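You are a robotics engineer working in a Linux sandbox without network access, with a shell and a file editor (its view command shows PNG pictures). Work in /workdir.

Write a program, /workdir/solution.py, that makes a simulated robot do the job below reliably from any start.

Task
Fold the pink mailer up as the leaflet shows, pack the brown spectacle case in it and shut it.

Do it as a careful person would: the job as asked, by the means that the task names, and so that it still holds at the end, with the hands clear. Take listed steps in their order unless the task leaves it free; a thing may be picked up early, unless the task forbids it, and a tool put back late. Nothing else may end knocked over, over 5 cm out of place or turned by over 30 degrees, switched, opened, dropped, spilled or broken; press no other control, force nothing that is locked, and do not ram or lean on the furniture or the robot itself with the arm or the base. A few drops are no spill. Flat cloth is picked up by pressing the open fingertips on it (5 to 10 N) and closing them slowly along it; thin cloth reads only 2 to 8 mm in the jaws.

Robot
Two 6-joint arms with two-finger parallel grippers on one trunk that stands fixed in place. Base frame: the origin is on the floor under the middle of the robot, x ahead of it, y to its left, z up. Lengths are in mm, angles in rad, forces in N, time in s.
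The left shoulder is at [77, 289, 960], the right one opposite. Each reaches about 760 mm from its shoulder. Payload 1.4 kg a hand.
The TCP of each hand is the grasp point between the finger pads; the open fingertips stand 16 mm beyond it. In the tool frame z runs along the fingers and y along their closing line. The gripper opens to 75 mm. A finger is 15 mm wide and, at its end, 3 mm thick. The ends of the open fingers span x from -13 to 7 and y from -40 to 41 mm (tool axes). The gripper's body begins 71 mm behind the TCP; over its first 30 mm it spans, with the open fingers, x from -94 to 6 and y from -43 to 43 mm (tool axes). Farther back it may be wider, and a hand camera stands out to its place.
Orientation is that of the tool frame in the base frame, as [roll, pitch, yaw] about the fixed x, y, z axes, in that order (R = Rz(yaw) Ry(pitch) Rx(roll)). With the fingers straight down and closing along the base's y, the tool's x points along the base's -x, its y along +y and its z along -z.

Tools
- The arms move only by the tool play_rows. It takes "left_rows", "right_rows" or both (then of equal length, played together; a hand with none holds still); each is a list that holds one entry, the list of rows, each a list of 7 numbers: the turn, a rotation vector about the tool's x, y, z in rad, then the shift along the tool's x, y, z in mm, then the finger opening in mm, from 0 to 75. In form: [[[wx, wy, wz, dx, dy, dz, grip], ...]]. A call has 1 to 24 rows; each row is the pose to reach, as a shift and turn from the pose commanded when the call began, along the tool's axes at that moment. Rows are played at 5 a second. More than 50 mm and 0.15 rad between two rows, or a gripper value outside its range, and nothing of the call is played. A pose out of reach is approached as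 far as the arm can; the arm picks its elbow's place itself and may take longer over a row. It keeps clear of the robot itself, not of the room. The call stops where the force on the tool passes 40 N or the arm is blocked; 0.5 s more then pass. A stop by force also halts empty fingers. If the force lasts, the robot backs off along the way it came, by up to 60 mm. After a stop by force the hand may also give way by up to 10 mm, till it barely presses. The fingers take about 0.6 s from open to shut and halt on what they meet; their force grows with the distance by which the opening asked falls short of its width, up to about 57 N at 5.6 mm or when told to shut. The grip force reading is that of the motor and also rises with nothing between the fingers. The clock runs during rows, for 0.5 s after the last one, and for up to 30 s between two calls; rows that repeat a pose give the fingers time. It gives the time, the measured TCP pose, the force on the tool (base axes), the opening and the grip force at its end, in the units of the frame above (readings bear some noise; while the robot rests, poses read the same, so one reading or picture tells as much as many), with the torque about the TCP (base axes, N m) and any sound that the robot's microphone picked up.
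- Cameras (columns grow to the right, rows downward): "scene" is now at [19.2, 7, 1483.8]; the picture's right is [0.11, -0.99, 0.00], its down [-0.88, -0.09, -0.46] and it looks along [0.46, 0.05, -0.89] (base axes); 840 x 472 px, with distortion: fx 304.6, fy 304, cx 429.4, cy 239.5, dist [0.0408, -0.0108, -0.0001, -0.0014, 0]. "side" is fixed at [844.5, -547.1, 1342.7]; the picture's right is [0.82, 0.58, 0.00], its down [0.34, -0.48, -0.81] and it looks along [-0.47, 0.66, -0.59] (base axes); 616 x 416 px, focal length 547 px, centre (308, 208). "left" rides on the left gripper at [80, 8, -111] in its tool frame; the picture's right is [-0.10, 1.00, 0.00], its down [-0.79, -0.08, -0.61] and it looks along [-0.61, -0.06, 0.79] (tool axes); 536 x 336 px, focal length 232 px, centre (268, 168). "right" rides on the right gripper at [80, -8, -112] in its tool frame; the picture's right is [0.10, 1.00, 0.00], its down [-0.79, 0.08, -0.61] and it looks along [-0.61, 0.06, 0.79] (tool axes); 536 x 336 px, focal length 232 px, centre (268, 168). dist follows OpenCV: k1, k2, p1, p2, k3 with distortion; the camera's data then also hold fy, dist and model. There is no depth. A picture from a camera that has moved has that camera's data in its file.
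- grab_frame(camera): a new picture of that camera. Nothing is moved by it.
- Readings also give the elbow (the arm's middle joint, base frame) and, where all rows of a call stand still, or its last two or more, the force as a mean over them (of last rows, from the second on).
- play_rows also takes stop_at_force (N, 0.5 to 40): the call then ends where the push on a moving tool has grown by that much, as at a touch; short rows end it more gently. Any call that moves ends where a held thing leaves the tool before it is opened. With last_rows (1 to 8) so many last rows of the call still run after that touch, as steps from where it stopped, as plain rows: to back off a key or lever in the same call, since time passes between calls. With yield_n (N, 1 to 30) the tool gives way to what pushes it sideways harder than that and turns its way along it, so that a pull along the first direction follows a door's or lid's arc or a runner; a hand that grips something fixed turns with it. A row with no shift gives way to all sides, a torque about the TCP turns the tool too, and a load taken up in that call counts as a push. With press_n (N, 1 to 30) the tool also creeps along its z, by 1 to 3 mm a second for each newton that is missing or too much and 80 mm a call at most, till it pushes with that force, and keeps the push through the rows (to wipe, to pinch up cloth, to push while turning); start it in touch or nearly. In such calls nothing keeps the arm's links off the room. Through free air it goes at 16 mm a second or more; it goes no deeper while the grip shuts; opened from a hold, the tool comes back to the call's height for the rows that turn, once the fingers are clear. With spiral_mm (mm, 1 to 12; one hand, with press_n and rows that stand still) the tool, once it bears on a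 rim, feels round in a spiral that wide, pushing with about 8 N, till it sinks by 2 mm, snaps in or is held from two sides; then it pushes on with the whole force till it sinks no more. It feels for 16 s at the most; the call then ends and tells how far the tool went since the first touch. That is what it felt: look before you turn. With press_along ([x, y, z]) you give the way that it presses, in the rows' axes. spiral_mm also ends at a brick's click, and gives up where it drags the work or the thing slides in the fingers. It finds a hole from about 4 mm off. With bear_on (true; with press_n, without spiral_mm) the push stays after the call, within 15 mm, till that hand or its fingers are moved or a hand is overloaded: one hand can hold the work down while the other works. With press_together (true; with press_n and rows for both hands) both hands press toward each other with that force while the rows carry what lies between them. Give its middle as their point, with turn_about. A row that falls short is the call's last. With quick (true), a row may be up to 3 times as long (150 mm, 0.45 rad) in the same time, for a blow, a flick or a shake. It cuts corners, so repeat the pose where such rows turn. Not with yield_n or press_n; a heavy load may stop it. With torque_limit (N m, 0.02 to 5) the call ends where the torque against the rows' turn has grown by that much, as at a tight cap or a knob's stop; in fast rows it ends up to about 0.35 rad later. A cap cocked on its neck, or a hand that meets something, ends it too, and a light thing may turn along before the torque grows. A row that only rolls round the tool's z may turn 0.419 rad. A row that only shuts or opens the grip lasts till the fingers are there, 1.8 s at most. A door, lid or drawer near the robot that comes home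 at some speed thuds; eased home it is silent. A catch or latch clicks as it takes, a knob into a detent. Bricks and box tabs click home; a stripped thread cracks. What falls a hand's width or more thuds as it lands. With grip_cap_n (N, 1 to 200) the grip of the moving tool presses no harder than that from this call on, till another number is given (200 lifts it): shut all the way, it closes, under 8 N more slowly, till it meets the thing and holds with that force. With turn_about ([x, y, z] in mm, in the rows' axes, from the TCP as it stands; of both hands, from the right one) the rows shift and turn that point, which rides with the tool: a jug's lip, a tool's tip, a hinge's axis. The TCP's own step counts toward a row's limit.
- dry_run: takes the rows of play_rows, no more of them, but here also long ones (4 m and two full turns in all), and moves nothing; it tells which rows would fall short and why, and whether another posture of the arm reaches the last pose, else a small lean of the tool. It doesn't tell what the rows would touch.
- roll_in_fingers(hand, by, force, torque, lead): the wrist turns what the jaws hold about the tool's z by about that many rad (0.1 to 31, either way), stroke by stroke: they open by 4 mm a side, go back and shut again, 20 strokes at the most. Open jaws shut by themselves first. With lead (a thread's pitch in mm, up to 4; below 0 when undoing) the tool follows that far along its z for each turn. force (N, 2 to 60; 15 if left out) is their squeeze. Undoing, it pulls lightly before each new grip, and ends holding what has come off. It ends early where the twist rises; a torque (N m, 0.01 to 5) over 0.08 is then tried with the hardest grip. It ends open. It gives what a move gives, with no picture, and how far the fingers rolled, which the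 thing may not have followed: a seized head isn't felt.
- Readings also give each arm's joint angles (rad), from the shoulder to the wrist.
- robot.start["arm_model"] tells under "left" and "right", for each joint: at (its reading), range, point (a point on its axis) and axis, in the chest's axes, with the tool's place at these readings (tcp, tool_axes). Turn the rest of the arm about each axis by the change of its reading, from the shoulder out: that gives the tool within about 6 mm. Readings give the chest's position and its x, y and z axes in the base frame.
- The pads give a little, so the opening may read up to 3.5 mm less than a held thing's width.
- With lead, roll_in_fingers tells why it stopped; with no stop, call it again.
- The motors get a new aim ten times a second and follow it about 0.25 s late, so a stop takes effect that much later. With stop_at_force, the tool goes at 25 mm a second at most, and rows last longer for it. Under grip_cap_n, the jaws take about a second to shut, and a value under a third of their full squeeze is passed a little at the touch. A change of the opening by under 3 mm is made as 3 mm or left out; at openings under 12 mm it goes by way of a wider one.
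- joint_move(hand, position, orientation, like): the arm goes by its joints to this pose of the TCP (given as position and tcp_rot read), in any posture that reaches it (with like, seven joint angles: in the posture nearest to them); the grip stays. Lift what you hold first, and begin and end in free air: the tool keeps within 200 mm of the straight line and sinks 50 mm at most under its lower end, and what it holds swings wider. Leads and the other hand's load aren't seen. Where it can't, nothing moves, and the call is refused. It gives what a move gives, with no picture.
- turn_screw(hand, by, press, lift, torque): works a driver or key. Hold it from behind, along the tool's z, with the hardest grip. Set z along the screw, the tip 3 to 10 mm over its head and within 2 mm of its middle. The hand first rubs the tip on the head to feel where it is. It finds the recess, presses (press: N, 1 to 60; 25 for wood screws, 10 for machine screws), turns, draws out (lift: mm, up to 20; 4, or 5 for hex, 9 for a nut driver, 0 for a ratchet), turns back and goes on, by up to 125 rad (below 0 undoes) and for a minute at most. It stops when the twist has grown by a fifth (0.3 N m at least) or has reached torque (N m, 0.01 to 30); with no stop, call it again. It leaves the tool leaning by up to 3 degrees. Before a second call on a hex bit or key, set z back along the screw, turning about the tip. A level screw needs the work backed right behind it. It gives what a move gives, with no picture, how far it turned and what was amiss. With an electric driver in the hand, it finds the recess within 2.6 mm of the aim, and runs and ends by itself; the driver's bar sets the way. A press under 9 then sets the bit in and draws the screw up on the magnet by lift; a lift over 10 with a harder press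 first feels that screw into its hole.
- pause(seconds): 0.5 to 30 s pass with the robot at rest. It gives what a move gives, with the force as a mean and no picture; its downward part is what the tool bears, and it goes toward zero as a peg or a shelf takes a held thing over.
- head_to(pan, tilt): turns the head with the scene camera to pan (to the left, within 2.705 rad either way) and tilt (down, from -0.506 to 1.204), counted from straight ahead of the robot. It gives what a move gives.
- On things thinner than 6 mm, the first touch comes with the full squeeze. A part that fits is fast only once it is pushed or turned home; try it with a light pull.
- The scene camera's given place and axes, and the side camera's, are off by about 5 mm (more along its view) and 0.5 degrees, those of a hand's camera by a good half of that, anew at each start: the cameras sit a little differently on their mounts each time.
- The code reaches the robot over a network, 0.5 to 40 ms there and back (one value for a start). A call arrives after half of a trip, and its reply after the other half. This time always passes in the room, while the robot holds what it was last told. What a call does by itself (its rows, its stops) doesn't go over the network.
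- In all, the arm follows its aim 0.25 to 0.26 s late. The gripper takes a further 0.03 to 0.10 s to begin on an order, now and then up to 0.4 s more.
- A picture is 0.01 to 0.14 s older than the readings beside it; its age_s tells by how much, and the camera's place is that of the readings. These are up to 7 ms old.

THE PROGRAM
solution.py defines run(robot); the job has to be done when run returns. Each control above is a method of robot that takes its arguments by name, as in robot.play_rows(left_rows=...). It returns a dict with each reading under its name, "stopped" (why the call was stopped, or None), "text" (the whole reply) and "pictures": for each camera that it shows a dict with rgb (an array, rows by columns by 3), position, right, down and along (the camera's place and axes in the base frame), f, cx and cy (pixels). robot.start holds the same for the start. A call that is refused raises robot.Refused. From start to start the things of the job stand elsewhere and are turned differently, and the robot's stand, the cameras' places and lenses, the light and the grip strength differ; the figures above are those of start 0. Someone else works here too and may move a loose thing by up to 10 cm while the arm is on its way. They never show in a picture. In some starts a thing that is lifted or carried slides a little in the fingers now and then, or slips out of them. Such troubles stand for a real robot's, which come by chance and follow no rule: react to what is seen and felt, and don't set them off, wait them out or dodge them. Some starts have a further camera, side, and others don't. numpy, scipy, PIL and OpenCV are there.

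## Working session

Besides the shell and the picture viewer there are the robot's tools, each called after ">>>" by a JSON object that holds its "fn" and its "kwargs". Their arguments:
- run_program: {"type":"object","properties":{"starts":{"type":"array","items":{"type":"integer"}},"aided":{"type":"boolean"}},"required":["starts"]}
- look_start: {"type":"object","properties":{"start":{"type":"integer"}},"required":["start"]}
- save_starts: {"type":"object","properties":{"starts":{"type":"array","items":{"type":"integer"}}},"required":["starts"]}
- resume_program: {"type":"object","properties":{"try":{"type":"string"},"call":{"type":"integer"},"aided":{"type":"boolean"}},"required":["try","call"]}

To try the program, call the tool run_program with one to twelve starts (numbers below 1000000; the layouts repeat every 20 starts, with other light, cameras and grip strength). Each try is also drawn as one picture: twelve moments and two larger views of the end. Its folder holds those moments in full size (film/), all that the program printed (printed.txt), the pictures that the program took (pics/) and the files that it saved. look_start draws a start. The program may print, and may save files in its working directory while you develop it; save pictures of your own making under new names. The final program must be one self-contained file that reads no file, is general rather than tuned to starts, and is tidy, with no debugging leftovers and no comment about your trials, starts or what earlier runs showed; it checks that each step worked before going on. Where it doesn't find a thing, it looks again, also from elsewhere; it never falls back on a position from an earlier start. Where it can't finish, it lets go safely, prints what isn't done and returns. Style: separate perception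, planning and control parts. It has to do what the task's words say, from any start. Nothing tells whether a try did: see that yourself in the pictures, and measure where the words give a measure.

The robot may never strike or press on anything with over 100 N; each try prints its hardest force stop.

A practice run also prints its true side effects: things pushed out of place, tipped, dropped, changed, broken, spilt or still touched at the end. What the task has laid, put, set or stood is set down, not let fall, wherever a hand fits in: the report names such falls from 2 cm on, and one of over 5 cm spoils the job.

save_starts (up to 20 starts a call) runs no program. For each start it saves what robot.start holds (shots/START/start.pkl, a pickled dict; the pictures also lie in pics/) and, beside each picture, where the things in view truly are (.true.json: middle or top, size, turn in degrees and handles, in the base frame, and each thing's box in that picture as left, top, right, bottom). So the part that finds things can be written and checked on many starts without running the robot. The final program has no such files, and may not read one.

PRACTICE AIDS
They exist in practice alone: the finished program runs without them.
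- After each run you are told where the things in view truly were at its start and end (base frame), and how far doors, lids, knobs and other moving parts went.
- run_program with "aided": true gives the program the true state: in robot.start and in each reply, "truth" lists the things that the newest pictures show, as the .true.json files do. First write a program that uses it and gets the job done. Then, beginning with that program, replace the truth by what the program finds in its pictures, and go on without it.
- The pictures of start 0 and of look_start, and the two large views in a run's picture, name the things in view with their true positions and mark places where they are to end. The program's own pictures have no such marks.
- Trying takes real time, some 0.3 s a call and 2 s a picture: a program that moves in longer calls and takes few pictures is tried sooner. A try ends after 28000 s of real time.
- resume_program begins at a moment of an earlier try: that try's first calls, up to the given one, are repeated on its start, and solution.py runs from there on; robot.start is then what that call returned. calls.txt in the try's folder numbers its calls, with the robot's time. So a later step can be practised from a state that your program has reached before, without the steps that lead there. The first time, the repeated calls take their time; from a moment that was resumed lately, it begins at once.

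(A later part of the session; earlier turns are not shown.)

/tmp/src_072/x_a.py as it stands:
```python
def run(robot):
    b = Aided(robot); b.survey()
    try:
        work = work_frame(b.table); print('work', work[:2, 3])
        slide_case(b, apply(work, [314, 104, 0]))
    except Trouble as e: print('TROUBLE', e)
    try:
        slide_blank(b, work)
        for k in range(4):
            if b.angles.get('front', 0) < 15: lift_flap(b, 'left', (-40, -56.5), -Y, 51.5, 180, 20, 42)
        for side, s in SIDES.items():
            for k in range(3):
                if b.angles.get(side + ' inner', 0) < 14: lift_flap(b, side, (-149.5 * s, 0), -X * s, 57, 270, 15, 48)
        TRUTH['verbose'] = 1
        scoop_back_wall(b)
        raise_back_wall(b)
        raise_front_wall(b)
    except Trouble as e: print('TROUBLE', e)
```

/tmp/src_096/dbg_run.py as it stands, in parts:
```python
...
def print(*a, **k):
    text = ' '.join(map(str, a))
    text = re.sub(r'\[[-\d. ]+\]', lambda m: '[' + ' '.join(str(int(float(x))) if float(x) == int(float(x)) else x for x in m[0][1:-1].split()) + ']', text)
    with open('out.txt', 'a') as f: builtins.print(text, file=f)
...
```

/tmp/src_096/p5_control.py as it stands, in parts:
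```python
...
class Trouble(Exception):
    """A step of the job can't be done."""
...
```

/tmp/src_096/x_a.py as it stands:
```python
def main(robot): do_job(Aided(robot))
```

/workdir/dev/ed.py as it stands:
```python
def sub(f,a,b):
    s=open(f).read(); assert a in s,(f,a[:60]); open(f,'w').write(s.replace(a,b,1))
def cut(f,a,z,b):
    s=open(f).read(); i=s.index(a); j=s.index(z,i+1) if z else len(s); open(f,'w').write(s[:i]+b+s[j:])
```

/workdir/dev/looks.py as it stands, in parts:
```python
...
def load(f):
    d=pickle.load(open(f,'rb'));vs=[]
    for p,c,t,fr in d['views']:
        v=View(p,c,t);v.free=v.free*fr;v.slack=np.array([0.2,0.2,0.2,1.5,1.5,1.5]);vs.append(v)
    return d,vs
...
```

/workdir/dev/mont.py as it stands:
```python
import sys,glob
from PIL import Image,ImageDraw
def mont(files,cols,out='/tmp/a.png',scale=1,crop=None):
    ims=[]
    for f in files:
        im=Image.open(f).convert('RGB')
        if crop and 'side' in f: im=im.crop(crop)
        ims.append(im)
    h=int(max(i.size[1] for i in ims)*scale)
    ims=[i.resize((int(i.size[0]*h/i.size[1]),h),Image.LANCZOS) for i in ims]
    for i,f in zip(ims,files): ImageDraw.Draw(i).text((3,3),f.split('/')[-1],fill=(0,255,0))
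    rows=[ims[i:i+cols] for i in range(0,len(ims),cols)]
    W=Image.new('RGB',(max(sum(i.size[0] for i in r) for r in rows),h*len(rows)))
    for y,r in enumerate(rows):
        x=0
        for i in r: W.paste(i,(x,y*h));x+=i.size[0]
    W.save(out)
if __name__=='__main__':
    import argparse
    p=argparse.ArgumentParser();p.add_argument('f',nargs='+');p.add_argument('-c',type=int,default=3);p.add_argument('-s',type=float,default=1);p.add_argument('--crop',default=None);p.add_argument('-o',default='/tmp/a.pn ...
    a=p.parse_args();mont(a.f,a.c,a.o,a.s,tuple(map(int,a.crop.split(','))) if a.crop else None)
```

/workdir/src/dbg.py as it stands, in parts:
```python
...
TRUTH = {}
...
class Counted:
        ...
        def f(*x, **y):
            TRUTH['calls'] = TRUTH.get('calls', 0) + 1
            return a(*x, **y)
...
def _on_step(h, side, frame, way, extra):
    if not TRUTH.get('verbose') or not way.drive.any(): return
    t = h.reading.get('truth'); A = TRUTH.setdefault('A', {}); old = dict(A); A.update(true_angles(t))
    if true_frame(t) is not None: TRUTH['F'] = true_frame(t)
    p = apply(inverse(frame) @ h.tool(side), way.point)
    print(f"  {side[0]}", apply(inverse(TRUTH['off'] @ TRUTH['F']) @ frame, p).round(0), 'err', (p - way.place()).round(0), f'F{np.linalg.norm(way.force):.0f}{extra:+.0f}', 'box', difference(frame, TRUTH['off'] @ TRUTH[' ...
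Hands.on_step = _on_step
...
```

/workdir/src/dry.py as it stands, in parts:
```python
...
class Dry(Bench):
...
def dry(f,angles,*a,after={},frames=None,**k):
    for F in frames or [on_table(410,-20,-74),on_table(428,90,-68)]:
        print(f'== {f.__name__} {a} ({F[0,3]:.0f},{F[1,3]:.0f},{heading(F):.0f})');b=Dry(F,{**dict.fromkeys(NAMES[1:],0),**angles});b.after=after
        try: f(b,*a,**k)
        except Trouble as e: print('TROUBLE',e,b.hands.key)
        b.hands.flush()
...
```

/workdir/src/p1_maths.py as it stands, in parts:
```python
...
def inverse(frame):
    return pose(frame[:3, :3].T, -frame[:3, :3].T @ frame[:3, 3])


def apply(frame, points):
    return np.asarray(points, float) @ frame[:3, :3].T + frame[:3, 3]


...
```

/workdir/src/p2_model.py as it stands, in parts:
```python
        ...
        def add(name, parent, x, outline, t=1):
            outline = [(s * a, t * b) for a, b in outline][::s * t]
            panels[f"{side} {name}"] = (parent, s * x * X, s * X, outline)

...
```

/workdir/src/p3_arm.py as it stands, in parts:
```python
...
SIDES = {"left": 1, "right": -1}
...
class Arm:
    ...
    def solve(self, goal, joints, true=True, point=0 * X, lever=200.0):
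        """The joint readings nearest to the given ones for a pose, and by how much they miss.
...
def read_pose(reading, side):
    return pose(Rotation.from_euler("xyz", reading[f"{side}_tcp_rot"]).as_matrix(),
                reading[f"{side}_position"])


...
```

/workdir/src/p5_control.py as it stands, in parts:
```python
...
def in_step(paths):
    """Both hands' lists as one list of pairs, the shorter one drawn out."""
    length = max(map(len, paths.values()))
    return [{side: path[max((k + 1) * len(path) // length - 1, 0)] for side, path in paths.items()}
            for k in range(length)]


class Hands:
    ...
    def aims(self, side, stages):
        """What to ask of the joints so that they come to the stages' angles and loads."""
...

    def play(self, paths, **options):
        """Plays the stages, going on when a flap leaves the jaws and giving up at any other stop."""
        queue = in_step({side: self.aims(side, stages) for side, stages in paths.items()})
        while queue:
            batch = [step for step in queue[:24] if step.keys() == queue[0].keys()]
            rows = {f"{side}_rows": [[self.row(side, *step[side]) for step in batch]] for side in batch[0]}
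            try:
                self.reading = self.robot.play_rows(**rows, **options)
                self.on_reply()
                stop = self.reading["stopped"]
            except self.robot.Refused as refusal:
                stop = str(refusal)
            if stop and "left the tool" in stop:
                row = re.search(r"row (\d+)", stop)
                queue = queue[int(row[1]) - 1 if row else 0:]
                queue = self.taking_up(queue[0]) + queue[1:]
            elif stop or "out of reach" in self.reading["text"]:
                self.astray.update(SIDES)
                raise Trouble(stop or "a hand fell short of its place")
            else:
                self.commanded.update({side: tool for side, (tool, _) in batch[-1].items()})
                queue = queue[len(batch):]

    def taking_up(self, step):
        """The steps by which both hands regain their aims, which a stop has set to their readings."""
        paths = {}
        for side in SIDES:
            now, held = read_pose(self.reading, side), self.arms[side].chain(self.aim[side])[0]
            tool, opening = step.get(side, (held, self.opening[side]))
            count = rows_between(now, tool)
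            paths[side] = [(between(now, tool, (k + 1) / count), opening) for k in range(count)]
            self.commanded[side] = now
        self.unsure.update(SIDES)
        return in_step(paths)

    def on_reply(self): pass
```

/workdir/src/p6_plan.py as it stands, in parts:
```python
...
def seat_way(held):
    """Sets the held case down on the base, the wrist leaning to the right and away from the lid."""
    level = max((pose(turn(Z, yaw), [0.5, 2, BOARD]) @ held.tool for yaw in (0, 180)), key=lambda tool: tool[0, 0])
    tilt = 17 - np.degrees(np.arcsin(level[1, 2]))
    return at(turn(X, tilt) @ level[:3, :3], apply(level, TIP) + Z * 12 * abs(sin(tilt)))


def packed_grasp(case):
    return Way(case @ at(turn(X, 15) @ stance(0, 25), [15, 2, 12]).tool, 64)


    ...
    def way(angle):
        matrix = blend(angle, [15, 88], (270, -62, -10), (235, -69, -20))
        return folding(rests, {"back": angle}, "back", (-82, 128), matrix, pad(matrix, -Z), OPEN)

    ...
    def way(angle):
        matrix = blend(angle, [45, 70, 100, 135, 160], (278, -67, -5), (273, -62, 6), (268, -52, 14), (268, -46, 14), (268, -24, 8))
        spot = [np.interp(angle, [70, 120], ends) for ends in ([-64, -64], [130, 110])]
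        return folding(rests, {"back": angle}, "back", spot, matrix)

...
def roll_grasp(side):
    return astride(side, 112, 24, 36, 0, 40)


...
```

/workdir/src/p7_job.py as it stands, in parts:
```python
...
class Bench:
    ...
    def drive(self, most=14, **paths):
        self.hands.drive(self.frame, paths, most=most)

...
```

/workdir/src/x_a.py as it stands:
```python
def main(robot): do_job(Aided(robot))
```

```bash
cd /workdir/src; export OMP_NUM_THREADS=1 OPENBLAS_NUM_THREADS=1; cat > /tmp/t.py <<'E'
exec(open('/workdir/src/dry.py').read())
d=pickle.load(open('/workdir/runs/106_start30/s20.pkl','rb'))
b=Dry(d['frame'],d['angles']);a=b.arms['right'];vars(a).update(d['arms']['right']);print(a.errors.round(1),np.degrees(a.ranges).round())
for w in (roll_grasp('right'),seat_way(packed_grasp(np.eye(4)))):
    q,m=a.solve(b.frame@w.tool,a.home);print(np.degrees(q).round(),m)
E
python3 /tmp/t.py; sed -n '518,526p;594,602p' ../runs/106_start30/calls.txt | tr '\n' ';'
```

```text
[-0.5  1.1 -0.3  2.2  1.5 -0.9  0.2  0.2  0.1  0.   1.5 -4.1] [[-148.  -88.    2.  -88.    2. -118.]
 [ 173.  118.  175.   88.  178.  118.]]
[ 25.  32. 120. -15.  89.   1.] 0.0001457091854509777
[ 31.  39. 104.  13.  66. -83.] 0.0004669895076517792
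518 967.5 s play_rows;519 968.8 s play_rows;520 970.2 s play_rows;521 972.5 s play_rows;522 973.6 s play_rows;523 975.0 s play_rows;524 977.3 s play_rows;525 978.1 s joint_move;526 978.8 s joint_move;594 1085.9 s play_rows;595 1089.6 s play_rows;596 1090.8 s play_rows;597 1093.5 s play_rows;598 1094.5 s play_rows;599 1096.0 s play_rows;600 1097.4 s play_rows;601 1099.5 s play_rows;602 1100.3 s joint_move;
```

```bash
cd /workdir; cat runs/106_start24/out.txt | cut -c1-170; ls runs/106_start24/pics/*.png | wc -l; ls runs/106_start24/pics/*.png | head -30 | xargs -n1 basename | tr '\n' ' '; grep -h calibrated runs/*_start4/out.txt runs/*_start24/out.txt; sed -n 462,505p src/p4_vision.py
```

```text
  !! t85 ["left hand out of reach, approached as far as the arm can: row 12 (row 12: the arm would meet the robot's body; short by 4.0 mm and 0.087 rad)"]
  !! t87 ["left hand out of reach, approached as far as the arm can: row 2 (row 2: the arm would meet the robot's body; short by 5.0 mm and 0.087 rad)"]
  !! t135 ["left hand out of reach, approached as far as the arm can: row 9 (row 9: the arm would meet the robot's body; short by 3.0 mm and 0.0 rad)"]
  !! t137 ["left hand out of reach, approached as far as the arm can: row 2 (row 2: the arm would meet the robot's body; short by 14.0 mm and 0.105 rad)"]
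  !! t202 ["left hand out of reach, approached as far as the arm can: row 9 (row 9: the arm would meet the robot's body; short by 8.0 mm and 0.017 rad)"]
TROUBLE the flat mailer can't be made out
68
000_left.png 000_right.png 000_scene.png 000_side.png 002_scene.png 004_left.png 007_left.png 009_left.png 011_left.png 014_left.png 016_left.png 019_left.png 021_left.png 027_right.png 029_right.png 032_right.png 034_right.png 037_right.png 039_right.png 042_right.png 044_right.png 048_scene.png 051_left.png 053_left.png 055_left.png 058_left.png 060_left.png 069_left.png 075_right.png 077_right.png calibrated [4, 5] 0.71
def find_apexes(arm, pictures):
    """The pixels at which the open fingers' dark tips end in the hand's own pictures."""
    grey = np.median([picture["rgb"].mean(-1) for picture in pictures], 0)
    steps = np.stack(np.meshgrid(*[np.arange(-14, 14.1, 0.25)] * 2), -1)
    apexes = []
    for guess in image_of(pictures[0], apply(inverse(arm.mount), APEXES)):
        patch = View.sample(grey, guess + steps)
        dark = steps[patch < np.percentile(patch, [3, 70]).mean()]
        top = dark[dark[:, 1] < dark[:, 1].min() + 1.5]
        apexes.append(guess + [top[:, 0].mean(), top[:, 1].min()])
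    return np.array(apexes)


class Sighting:
    """The flat blank as a hand's camera saw it."""

    def __init__(self, joints, view, fit):
        self.joints, self.picture = joints, view.picture
        self.blank = inverse(view.camera) @ fit.frame
        doubt = (4 * np.linalg.inv(fit.information[:6, :6] + 1e-6 * np.eye(6))
                 + np.diag([0.15] * 3 + [0.7] * 3) ** 2)
        self.weight = np.linalg.cholesky(np.linalg.inv(doubt)).T


def calibrate(arms, sightings, frame):
    """Finds both arms' errors from their sightings of the blank, and returns its frame."""
    apexes = {side: find_apexes(arm, [s.picture for s in sightings[side]])
              for side, arm in arms.items()}

    def misses(x):
        now, result = frame @ nudge(np.r_[0, 0, x[:3], 0]), [x[:3] / [3, 10, 10]]
        for (side, arm), errors in zip(arms.items(), x[3:].reshape(2, -1)):
            arm.errors = errors
            tips = image_of(sightings[side][0].picture, apply(inverse(arm.true_mount()), APEXES))
            result += [errors / arm.ERROR_SPREAD, (tips - apexes[side]).ravel() / 0.5]
            result += [s.weight @ difference(s.blank, inverse(arm.true_camera(s.joints)) @ now)
                       for s in sightings[side]]
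        return np.concatenate(result)

    guess = np.zeros(3 + 2 * len(Arm.ERROR_SPREAD))
    best = least_squares(misses, guess, loss="soft_l1", f_scale=2, max_nfev=15).x
    return frame @ nudge(np.r_[0, 0, best[:3], 0]), np.sqrt(np.mean(misses(best) ** 2))
```

```bash
cd /workdir/runs/106_start24/pics; python3 /workdir/dev/mont.py 002_scene.png 004_left.png 007_left.png 009_left.png 011_left.png 014_left.png 027_right.png 029_right.png 032_right.png 034_right.png 037_right.png 048_scene.png -c 4 -s 0.5
```

```text
(no output)
```

View /tmp/a.png

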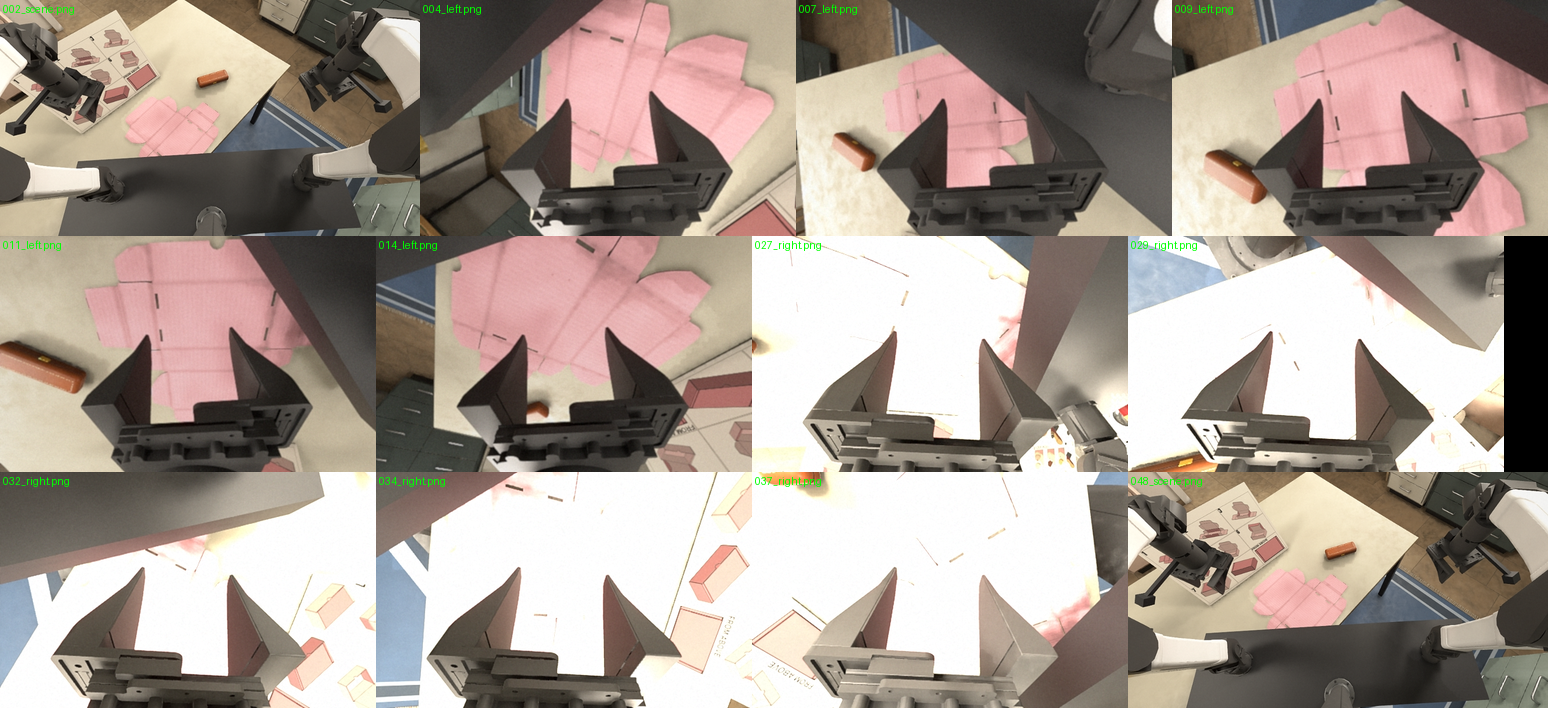

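```bash
cd /workdir; cat runs/106_start24/pics/027_right.json | tr -d '\n ' | cut -c1-400; echo; python3 - <<'E'
import glob,numpy as np,re
from PIL import Image
def st(f):
    a=np.asarray(Image.open(f).convert('RGB')).astype(float); return a
print([ (f[-13:-10],int(st(f).mean()),int(st(f)[300:330,200:330].mean())) for f in sorted(glob.glob('runs/106_start24/pics/*right.png'))][::3])
seen=set()
for d in sorted(glob.glob('runs/*'),reverse=True):
    s=d.split('start')[1]
    if s in seen: continue
    out=''
    for c in ('left','right'):
        fs=sorted(glob.glob(d+f'/pics/*{c}.png'))
        if len(fs)<6: break
        a=st(fs[0]); out+=f' {c[0]} first {a.mean():.0f} sat {(a.min(-1)>250).mean():.2f} later '+'/'.join(f'{(st(f)[:200].min(-1)>250).mean():.2f}' for f in fs[1:4])+f' m{np.mean([np.percentile(st(f)[:200,:,1],80) for f in fs[1:5]]):.0f};'
    else: seen.add(s); print(s,out)
E
```

```text
{"position":[248.7,-77.8,943.7],"right":[-0.9353,0.2903,0.2024],"down":[0.3393,0.5731,0.7459],"along":[0.1005,0.7663,-0.6345],"f":232.2,"cx":268.0,"cy":168.0,"age_s":0.044}

[('000', 162, 111), ('032', 178, 66), ('039', 206, 141), ('075', 182, 120), ('082', 203, 134), ('089', 193, 84), ('123', 193, 106), ('129', 208, 138), ('137', 211, 69), ('167', 207, 148), ('173', 190, 126)]
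30  l first 130 sat 0.00 later 0.00/0.00/0.00 m200; r first 151 sat 0.04 later 0.02/0.16/0.16 m253;
35  l first 127 sat 0.00 later 0.01/0.00/0.00 m179; r first 118 sat 0.00 later 0.00/0.00/0.00 m180;
31  l first 155 sat 0.00 later 0.00/0.00/0.00 m209; r first 147 sat 0.00 later 0.00/0.00/0.00 m234;
29  l first 131 sat 0.00 later 0.00/0.00/0.00 m192; r first 104 sat 0.00 later 0.00/0.00/0.00 m224;
28  l first 106 sat 0.00 later 0.00/0.00/0.00 m152; r first 93 sat 0.00 later 0.00/0.00/0.00 m139;
26  l first 145 sat 0.00 later 0.00/0.00/0.00 m203; r first 128 sat 0.00 later 0.00/0.00/0.00 m201;
24  l first 156 sat 0.00 later 0.00/0.00/0.00 m181; r first 163 sat 0.19 later 0.59/0.53/0.41 m255;
23  l first 152 sat 0.00 later 0.00/0.00/0.00 m182; r first 92 sat 0.00 later 0.00/0.00/0.00 m180;
21  l first 125 sat 0.00 later 0.00/0.00/0.00 m180; r first 92 sat 0.00 later 0.00/0.00/0.00 m163;
20  l first 124 sat 0.00 later 0.00/0.00/0.00 m173; r first 107 sat 0.01 later 0.00/0.00/0.00 m197;
27  l first 135 sat 0.00 later 0.00/0.00/0.00 m197; r first 132 sat 0.00 later 0.00/0.00/0.00 m223;
25  l first 124 sat 0.00 later 0.00/0.00/0.00 m167; r first 95 sat 0.00 later 0.00/0.00/0.00 m171;
22  l first 159 sat 0.00 later 0.00/0.00/0.01 m230; r first 84 sat 0.00 later 0.00/0.00/0.00 m176;
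```

```bash
cd /workdir; python3 - <<'E'
import glob,numpy as np,re
from PIL import Image
R=[]
for d in sorted(glob.glob('shots/*'),key=lambda d:(int(d[6:])%20,int(d[6:]))):
    o=d[6:]
    for c in ('left','right','scene'):
        a=np.asarray(Image.open(d+f'/pics/000_{c}.png').convert('RGB')).astype(float);g=a.mean(-1)
        if c=='right' or (a.max(-1)>252).mean()>.03: o+=f' {c[0]} {g.mean():.0f}/{np.median(g):.0f}/{np.percentile(g,97):.0f}/{(a.max(-1)>252).mean():.2f}'
    R.append(o)
print(' | '.join(R))
E
python3 dev/mont.py runs/106_start24/pics/000_right.png shots/4/pics/000_right.png shots/44/pics/000_right.png runs/106_start30/pics/000_right.png $(ls runs/106_start30/pics/*right.png | sed -n '3p;30p') -c 3 -s 0.8; sed -n 19,72p src/p4_vision.py
```

```text
0 r 99/89/190/0.00 | 40 r 115/94/202/0.00 | 1 r 97/81/188/0.00 | 41 r 97/86/239/0.00 | 2 r 103/98/221/0.01 | 22 l 159/189/221/0.15 r 84/77/186/0.00 | 42 r 83/74/186/0.00 | 3 r 124/123/214/0.00 | 23 l 152/176/240/0.15 r 92/89/197/0.00 | 43 r 66/59/159/0.00 | 4 r 80/73/181/0.00 | 44 r 89/82/199/0.00 | 5 l 147/181/221/0.06 r 107/103/244/0.03 | 45 r 90/88/202/0.00 | 6 r 109/105/238/0.01 | 26 r 128/112/240/0.13 | 46 r 111/102/249/0.10 | 7 r 85/74/154/0.00 | 27 r 132/121/240/0.09 | 47 r 107/95/201/0.00 | 8 r 119/92/223/0.09 s 103/80/236/0.03 | 48 r 112/104/204/0.00 | 9 r 103/92/243/0.04 | 49 r 78/70/198/0.00 | 10 r 96/88/170/0.00 | 50 r 80/72/185/0.00 | 11 r 92/69/178/0.00 | 51 r 125/123/252/0.14 | 12 r 83/77/185/0.00 | 52 r 102/93/242/0.05 | 13 r 87/80/188/0.00 s 129/109/239/0.05 | 53 r 78/66/189/0.00 | 14 l 148/177/225/0.09 r 94/90/217/0.00 | 54 r 83/76/203/0.00 | 15 r 115/107/209/0.03 s 102/95/229/0.03 | 55 r 129/129/226/0.00 s 115/103/254/0.07 | 16 r 96/87/206/0.00 | 56 r 90/81/199/0.00 | 17 r 111/96/207/0.00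 | 57 r 83/79/194/0.00 | 18 r 102/85/190/0.00 s 110/88/245/0.04 | 58 r 123/110/228/0.03 | 19 r 113/105/205/0.04 | 59 l 147/180/214/0.14 r 91/84/210/0.00
class View:
    """One picture with its camera."""

    def __init__(self, picture, camera, table_colour=None):
        self.picture, self.camera, self.slack = picture, camera, np.full(6, 1e-3)
        self.rgb = cv2.GaussianBlur(picture["rgb"].astype(np.float32), (0, 0), 0.7) + 4
        self.chroma = np.log(self.rgb[..., [0, 2]] / self.rgb[..., [1]])
        self.free = np.ones(self.rgb.shape[:2], np.uint8)
        self.glare = np.clip((self.rgb - 250) / 6, 0, 1)
        self.table_colour = self.find_table_colour() if table_colour is None else table_colour
        red, blue = np.moveaxis(self.chroma - self.table_colour, -1, 0)
        self.red, self.blue = red, blue
        ruddy = (red + 0.6 * blue) / 0.28
        pink = np.minimum(ruddy * (1 + self.glare[..., 0]), (blue + 0.05) / 0.08)
        self.pink = np.clip(pink - self.glare[..., 1], 0, 1).astype(np.float32)
        self.brown = (red > 0.24) & (ruddy > 0.55) & (blue < -0.05)
        self.tint = 0.7 * self.rgb @ [1, -np.exp(self.table_colour).sum(), 1]
        dull = (ruddy < 0.45) & (cv2.blur(blue - red, (5, 5)) < 0.36)
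        self.grey = dull & (blue > 0.06)
        dark = dull & (self.rgb[..., 1] < (0.35 + 0.3 * self.grey) * np.percentile(self.rgb[..., 1], 90))
        dark = cv2.morphologyEx(dark.astype(np.uint8), cv2.MORPH_OPEN, np.ones((5, 5)))
        self.free[cv2.dilate(dark, np.ones((3, 3))) > 0] = 0

    def project(self, points):
        return image_of(self.picture, apply(inverse(self.camera), points))

    def hide(self, points):
        """Leaves out the part of the picture that the hull of the points covers."""
        local = apply(inverse(self.camera), points)
        local = local[local[:, 2] > 10]
        if len(local) > 2:
            hull = cv2.convexHull(np.round(image_of(self.picture, local)).astype(np.int32))
            cv2.fillConvexPoly(self.free, hull, 0)
            cv2.polylines(self.free, [hull], True, 0, 7)

    @staticmethod
    def sample(image, pixels, outside=0.0):
        return map_coordinates(image, [pixels[..., 1], pixels[..., 0]], order=1, cval=outside)

    def from_above(self, image, height=0.0):
        """The image as a map of the table, one cell for each point of GRID."""
        return self.sample(image.astype(np.float32), self.project(GRID + Z * height))

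    def find_table_colour(self):
        green = self.from_above(self.rgb[..., 1])
        lit = (green > 0.6 * np.percentile(green[green > 0], 90)) & (self.from_above(self.glare[..., 0]) == 0)
        colours = np.stack([self.from_above(self.chroma[..., k])[lit] for k in (0, 1)], -1)
        colours = colours[np.abs(colours - [0.06, -0.14]).max(1) < 0.16]
        return np.median(colours, 0)


CELL = 4.0
GRID = np.stack(np.meshgrid(np.arange(-100, 1000, CELL), np.arange(-560, 700, CELL), [TABLE_Z],
                            indexing="ij"), -1)[:, :, 0]
```

View /tmp/a.png

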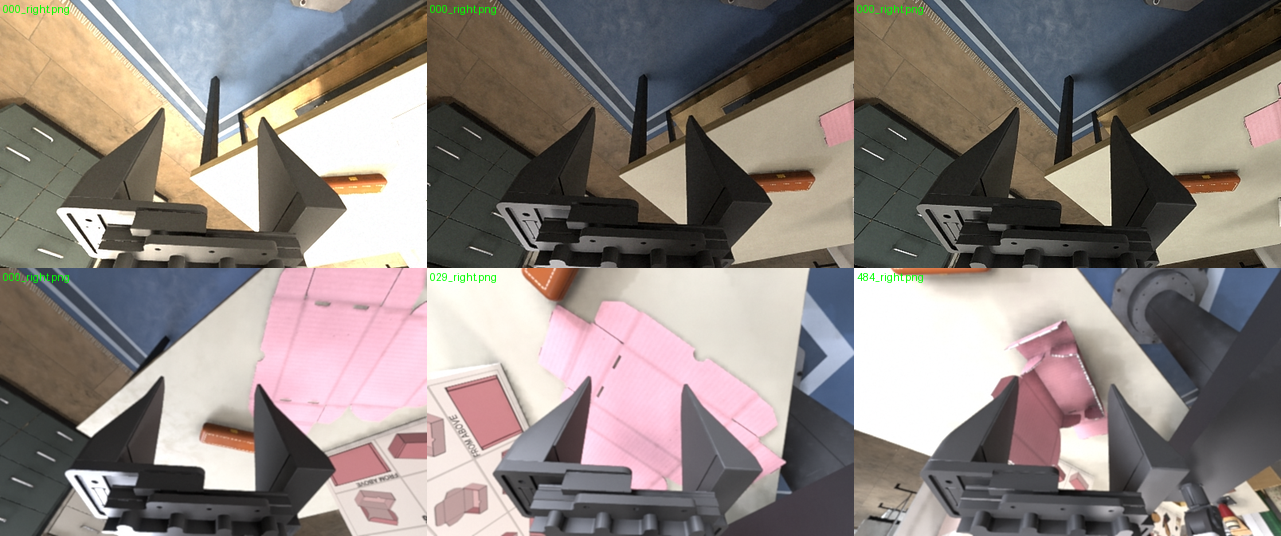

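```bash
cd /workdir/src; cat > x_b.py <<'E'
def main(robot):
    rows=[[0,0,0,0,-y,0,75] for y in (30,60,90,120,150,180,150,120,90,60,30,0)]
    print(robot.start['left_position'],robot.start['right_position'])
    rows=[[0,0,0,*(read_pose(robot.start,'left')[:3,:3].T@[0,r[4],0]).tolist(),75] for r in rows]
    r=robot.play_rows(left_rows=[rows]); print(r['left_position'],r['stopped'],[l for l in r['text'].split('\n') if 'reach' in l])
    r=robot.play_rows(left_rows=[[[0,0,0,0,0,0,75]]*3]); print(r['left_position'],r['stopped'],[l for l in r['text'].split('\n') if 'reach' in l])
E
./mk x_b.py
```

```text
(no output)
```

>>> {"fn": "run_program", "kwargs": {"starts": [0], "aided": true}}

```text
start 0: the program ran to its end; ended at 3 s after 2 calls; force stops 0; side effects: none; picture: runs/116_start0/film.png
truly, at the start (base frame, mm): pink mailer middle [401.0, 27.0, 741.0], turned -80.0 degrees; brown spectacle case middle [606.0, -123.0, 756.0], turned -175.0 degrees; pink mailer inside top [405.0, 28.0, 743.0], turned -80.0 degrees; pink mailer left front ear middle [301.0, 131.0, 741.0], turned to -0.0 degrees (shut 90.0, open 0.0); pink mailer left outer wall middle [380.0, 149.0, 741.0], turned to -0.0 degrees (shut 90.0, open 0.0); pink mailer front wall middle [321.0, 13.0, 741.0], turned to 0.0 degrees (shut 90.0, open 0.0); pink mailer left wall top middle [375.0, 178.0, 741.0], turned to 0.0 degrees (shut 90.0, open 0.0); pink mailer left inner wall middle [370.0, 206.0, 741.0], turned to 0.0 degrees (shut 90.0, open 0.0); pink mailer right front ear middle [342.0, -105.0, 741.0], turned to -0.0 degrees (shut 90.0, open 0.0); pink mailer left back ear middle [460.0, 159.0, 741.0], turned to 0.0 degrees (shut 90.0, open 0.0); pink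 mailer right wall top middle [428.0, -123.0, 741.0], turned to 0.0 degrees (shut 90.0, open 0.0); pink mailer right outer wall middle [423.0, -95.0, 741.0], turned to -0.0 degrees (shut 90.0, open 0.0); pink mailer back wall middle [482.0, 41.0, 741.0], turned to -0.0 degrees (shut 90.0, open 0.0); pink mailer right inner wall middle [433.0, -151.0, 741.0], turned to 0.0 degrees (shut 90.0, open 0.0); pink mailer left lid wing middle [544.0, 159.0, 741.0], turned to 0.0 degrees (shut 90.0, open 0.0); pink mailer right back ear middle [501.0, -77.0, 741.0], turned to 0.0 degrees (shut 90.0, open 0.0)
truly, at the end (base frame, mm): pink mailer middle [401.0, 27.0, 741.0], turned -80.0 degrees; brown spectacle case middle [606.0, -123.0, 756.0], turned -175.0 degrees; pink mailer inside top [405.0, 28.0, 743.0], turned -80.0 degrees; pink mailer front wall middle [321.0, 13.0, 741.0], turned to 0.0 degrees (shut 90.0, open 0.0); pink mailer right front ear middle [342.0, -105.0, 741.0], turned to -0.0 degrees (shut 90.0, open 0.0); pink mailer left front ear middle [301.0, 131.0, 741.0], turned to -0.0 degrees (shut 90.0, open 0.0); pink mailer right outer wall middle [423.0, -95.0, 741.0], turned to -0.0 degrees (shut 90.0, open 0.0); pink mailer left outer wall middle [380.0, 149.0, 741.0], turned to -0.0 degrees (shut 90.0, open 0.0); pink mailer back wall middle [482.0, 41.0, 741.0], turned to -0.0 degrees (shut 90.0, open 0.0); pink mailer right wall top middle [428.0, -123.0, 741.0], turned to 0.0 degrees (shut 90.0, open 0.0); pink mailer right inner wall middle [433.0, -151.0, 741.0], turned to 0.0 degrees (shut 90.0, open 0.0); pink mailer left wall top middle [375.0, 178.0, 741.0], turned to 0.0 degrees (shut 90.0, open 0.0); pink mailer right back ear middle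 [501.0, -77.0, 741.0], turned to 0.0 degrees (shut 90.0, open 0.0); pink mailer left inner wall middle [370.0, 206.0, 741.0], turned to 0.0 degrees (shut 90.0, open 0.0); pink mailer left back ear middle [460.0, 159.0, 741.0], turned to 0.0 degrees (shut 90.0, open 0.0); pink mailer lid middle [561.0, 55.0, 741.0], turned to -0.0 degrees (shut 90.0, open 0.0)
truly, parts that move: pink mailer left front ear turns from 90 (shut) to 0 (open) degrees: -0 at the start, -0 to -0 on the way, -0 at the end; pink mailer left outer wall turns from 90 (shut) to 0 (open) degrees: -0 at the start, -0 to -0 on the way, -0 at the end; pink mailer front wall turns from 90 (shut) to 0 (open) degrees: 0 at the start, 0 to 0 on the way, 0 at the end; pink mailer left wall top turns from 90 (shut) to 0 (open) degrees: 0 at the start, 0 to 0 on the way, 0 at the end; pink mailer left inner wall turns from 90 (shut) to 0 (open) degrees: 0 at the start, 0 to 0 on the way, 0 at the end; pink mailer right front ear turns from 90 (shut) to 0 (open) degrees: -0 at the start, -0 to -0 on the way, -0 at the end; pink mailer left back ear turns from 90 (shut) to 0 (open) degrees: 0 at the start, 0 to 0 on the way, 0 at the end; pink mailer right wall top turns from 90 (shut) to 0 (open) degrees: 0 at the start, 0 to 0 on the way, 0 at the end
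```

```bash
cd /workdir; ./last | cut -c1-400
```

```text
/workdir/runs/116_start0
[319.0, 104.2, 953.0] [297.1, -147.4, 978.1]
[317.3, 7.6, 956.0] None ['left hand out of reach, approached as far as the arm can: row 4 (row 4: the arm would meet the other arm; short by 21.0 mm and 0.0 rad)']
[317.3, 7.6, 956.0] None []
```

```bash
cd /workdir/src; cat > /tmp/e.py <<'E'
exec(open('/workdir/dev/ed.py').read())
cut('p5_control.py','    def play(self','    def taking_up','''    def play(self, paths, **options):
        """Plays the stages. It goes on if a flap leaves the jaws or, once, a row falls barely short."""
        queue, spared = in_step({side: self.aims(side, stages) for side, stages in paths.items()}), False
        while queue:
            batch = [step for step in queue[:24] if step.keys() == queue[0].keys()]
            rows = {f"{side}_rows": [[self.row(side, *step[side]) for step in batch]] for side in batch[0]}
            try:
                self.reading = self.robot.play_rows(**rows, **options)
                self.on_reply()
                stop = self.reading["stopped"]
            except self.robot.Refused as refusal:
                stop = str(refusal)
            if not stop and "out of reach" in self.reading["text"]:
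                short = re.search(r"row (\\d+): [^;]*; short by ([\\d.]+) mm and ([\\d.]+) rad", self.reading["text"])
                if short and not spared and float(short[2]) < 4.5 and float(short[3]) < 0.06:
                    batch, spared = batch[:int(short[1])], True
                    self.unsure.update(batch[0])
                else:
                    stop = "a hand fell short of its place"
            if not stop:
                self.commanded.update({side: tool for side, (tool, _) in batch[-1].items()})
                queue = queue[len(batch):]
            elif "left the tool" in stop:
                row = re.search(r"row (\\d+)", stop)
                queue = queue[int(row[1]) - 1 if row else 0:]
                queue = self.taking_up(queue[0]) + queue[1:]
            else:
                self.astray.update(SIDES)
                raise Trouble(stop)

''')
E
python3 /tmp/e.py; ./mkclean
```

```text
2359 lines
```

>>> {"fn": "run_program", "kwargs": {"starts": [32]}}

```text
start 32: the program ran to its end; ended at 1304 s after 760 calls; force stops 0; side effects: none; picture: runs/117_start32/film.png
truly, at the start (base frame, mm): pink mailer middle [407.0, 110.0, 741.0], turned -17.0 degrees; brown spectacle case middle [624.0, -93.0, 756.0], turned -149.0 degrees; pink mailer inside top [408.0, 114.0, 743.0], turned -17.0 degrees; pink mailer left outer wall middle [289.0, 147.0, 741.0], turned to -0.0 degrees (shut 90.0, open 0.0); pink mailer left wall top middle [261.0, 155.0, 741.0], turned to 0.0 degrees (shut 90.0, open 0.0); pink mailer left inner wall middle [234.0, 164.0, 741.0], turned to 0.0 degrees (shut 90.0, open 0.0); pink mailer left back ear middle [317.0, 223.0, 741.0], turned to 0.0 degrees (shut 90.0, open 0.0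); pink mailer left front ear middle [269.0, 68.0, 741.0], turned to -0.0 degrees (shut 90.0, open 0.0); pink mailer back wall middle [431.0, 189.0, 741.0], turned to -0.0 degrees (shut 90.0, open 0.0); pink mailer left lid wing middle [355.0, 298.0, 741.0], turned to 0.0 degrees (shut 90.0, open 0.0); pink mailer front wall middle [383.0, 32.0, 741.0], turned to 0.0 degrees (shut 90.0, open 0.0); pink mailer lid middle [455.0, 265.0, 741.0], turned to -0.0 degrees (shut 90.0, open 0.0); pink mailer right outer wall middle [526.0, 73.0, 741.0], turned to -0.0 degrees (shut 90.0, open 0.0); pink mailer right back ear middle [545.0, 152.0, 741.0], turned to 0.0 degrees (shut 90.0, open 0.0); pink mailer tuck flap middle [478.0, 339.0, 741.0], turned to -0.0 degrees (shut 90.0, open 0.0); pink mailer right front ear middle [497.0, -2.0, 741.0], turned to -0.0 degrees (shut 90.0, open 0.0)
truly, at the end (base frame, mm): pink mailer middle [415.0, 2.0, 741.0], turned -74.0 degrees; brown spectacle case middle [628.0, -251.0, 756.0], turned -173.0 degrees; pink mailer inside top [418.0, 3.0, 743.0], turned -74.0 degrees; pink mailer right lid wing middle [517.0, -78.0, 847.0], turned to -1.4 degrees (shut 90.0, open 0.0); pink mailer left lid wing middle [458.0, 124.0, 847.0], turned to 1.2 degrees (shut 90.0, open 0.0); pink mailer right inner wall middle [443.0, -99.0, 794.0], turned to 69.1 degrees (shut 90.0, open 0.0); pink mailer right wall top middle [450.0, -123.0, 785.0], turned to 46.2 degrees (shut 90.0, open 0.0); pink mailer tuck flap middle [502.0, 26.0, 921.0], turned to 0.0 degrees (shut 90.0, open 0.0); pink mailer right front ear middle [409.0, -101.0, 767.0], turned to 83.9 degrees (shut 90.0, open 0.0); pink mailer left front ear middle [356.0, 86.0, 767.0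], turned to 85.1 degrees (shut 90.0, open 0.0); pink mailer right outer wall middle [446.0, -108.0, 762.0], turned to 51.9 degrees (shut 90.0, open 0.0); pink mailer left inner wall middle [365.0, 174.0, 750.0], turned to 21.1 degrees (shut 90.0, open 0.0); pink mailer right back ear middle [477.0, -83.0, 770.0], turned to 80.6 degrees (shut 90.0, open 0.0); pink mailer left back ear middle [423.0, 107.0, 770.0], turned to 81.0 degrees (shut 90.0, open 0.0); pink mailer left wall top middle [373.0, 149.0, 742.0], turned to -0.3 degrees (shut 90.0, open 0.0); pink mailer lid middle [488.0, 23.0, 846.0], turned to -0.8 degrees (shut 90.0, open 0.0)
truly, parts that move: pink mailer left outer wall turns from 90 (shut) to 0 (open) degrees: -0 at the start, -5.4 to 9.9 on the way, 0.1 at the end; pink mailer left wall top turns from 90 (shut) to 0 (open) degrees: 0 at the start, -0.3 to 10.5 on the way, -0.3 at the end; pink mailer left inner wall turns from 90 (shut) to 0 (open) degrees: 0 at the start, -0.1 to 50.9 on the way, 21.1 at the end; pink mailer left back ear turns from 90 (shut) to 0 (open) degrees: 0 at the start, -18.4 to 157.4 on the way, 81 at the end; pink mailer left front ear turns from 90 (shut) to 0 (open) degrees: -0 at the start, -75.3 to 163.1 on the way, 85.1 at the end; pink mailer back wall turns from 90 (shut) to 0 (open) degrees: -0 at the start, -0.2 to 143.1 on the way, 79.9 at the end; pink mailer left lid wing turns from 90 (shut) to 0 (open) degrees: 0 at the start, 0 to 14.2 on the way, 1.2 at the end; pink mailer front wall turns from 90 (shut) to 0 (open) degrees: 0 at the start, -0.1 to 160 on the way, 86.3 at the end
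fetch_case: the case isn't in the jaws
close_side_wall: the right wall isn't in the jaws
The job isn't done: the step 'close side wall right' doesn't succeed.
```

```bash
cd /workdir; cat runs/117_start32/printed.txt
```

```text
fetch_case: the case isn't in the jaws
close_side_wall: the right wall isn't in the jaws
The job isn't done: the step 'close side wall right' doesn't succeed.
```

```bash
cd /workdir/src; echo "def main(robot): TRUTH['verbose']=0; do_job(Aided(robot))" > x_a.py; python3 - <<'E'
s=open('dbg.py').read()
s=s.replace("if not TRUTH.get('verbose') or not way.drive.any(): return","if not way.drive.any() or 'off' not in TRUTH: return")
s=s.replace('''print(f"  {side[0]}", apply(inverse(TRUTH['off']''','''print(f"  .{side[0]}", apply(inverse(TRUTH['off']''')
open('dbg.py','w').write(s)
E
./mk x_a.py
```

```text
(no output)
```

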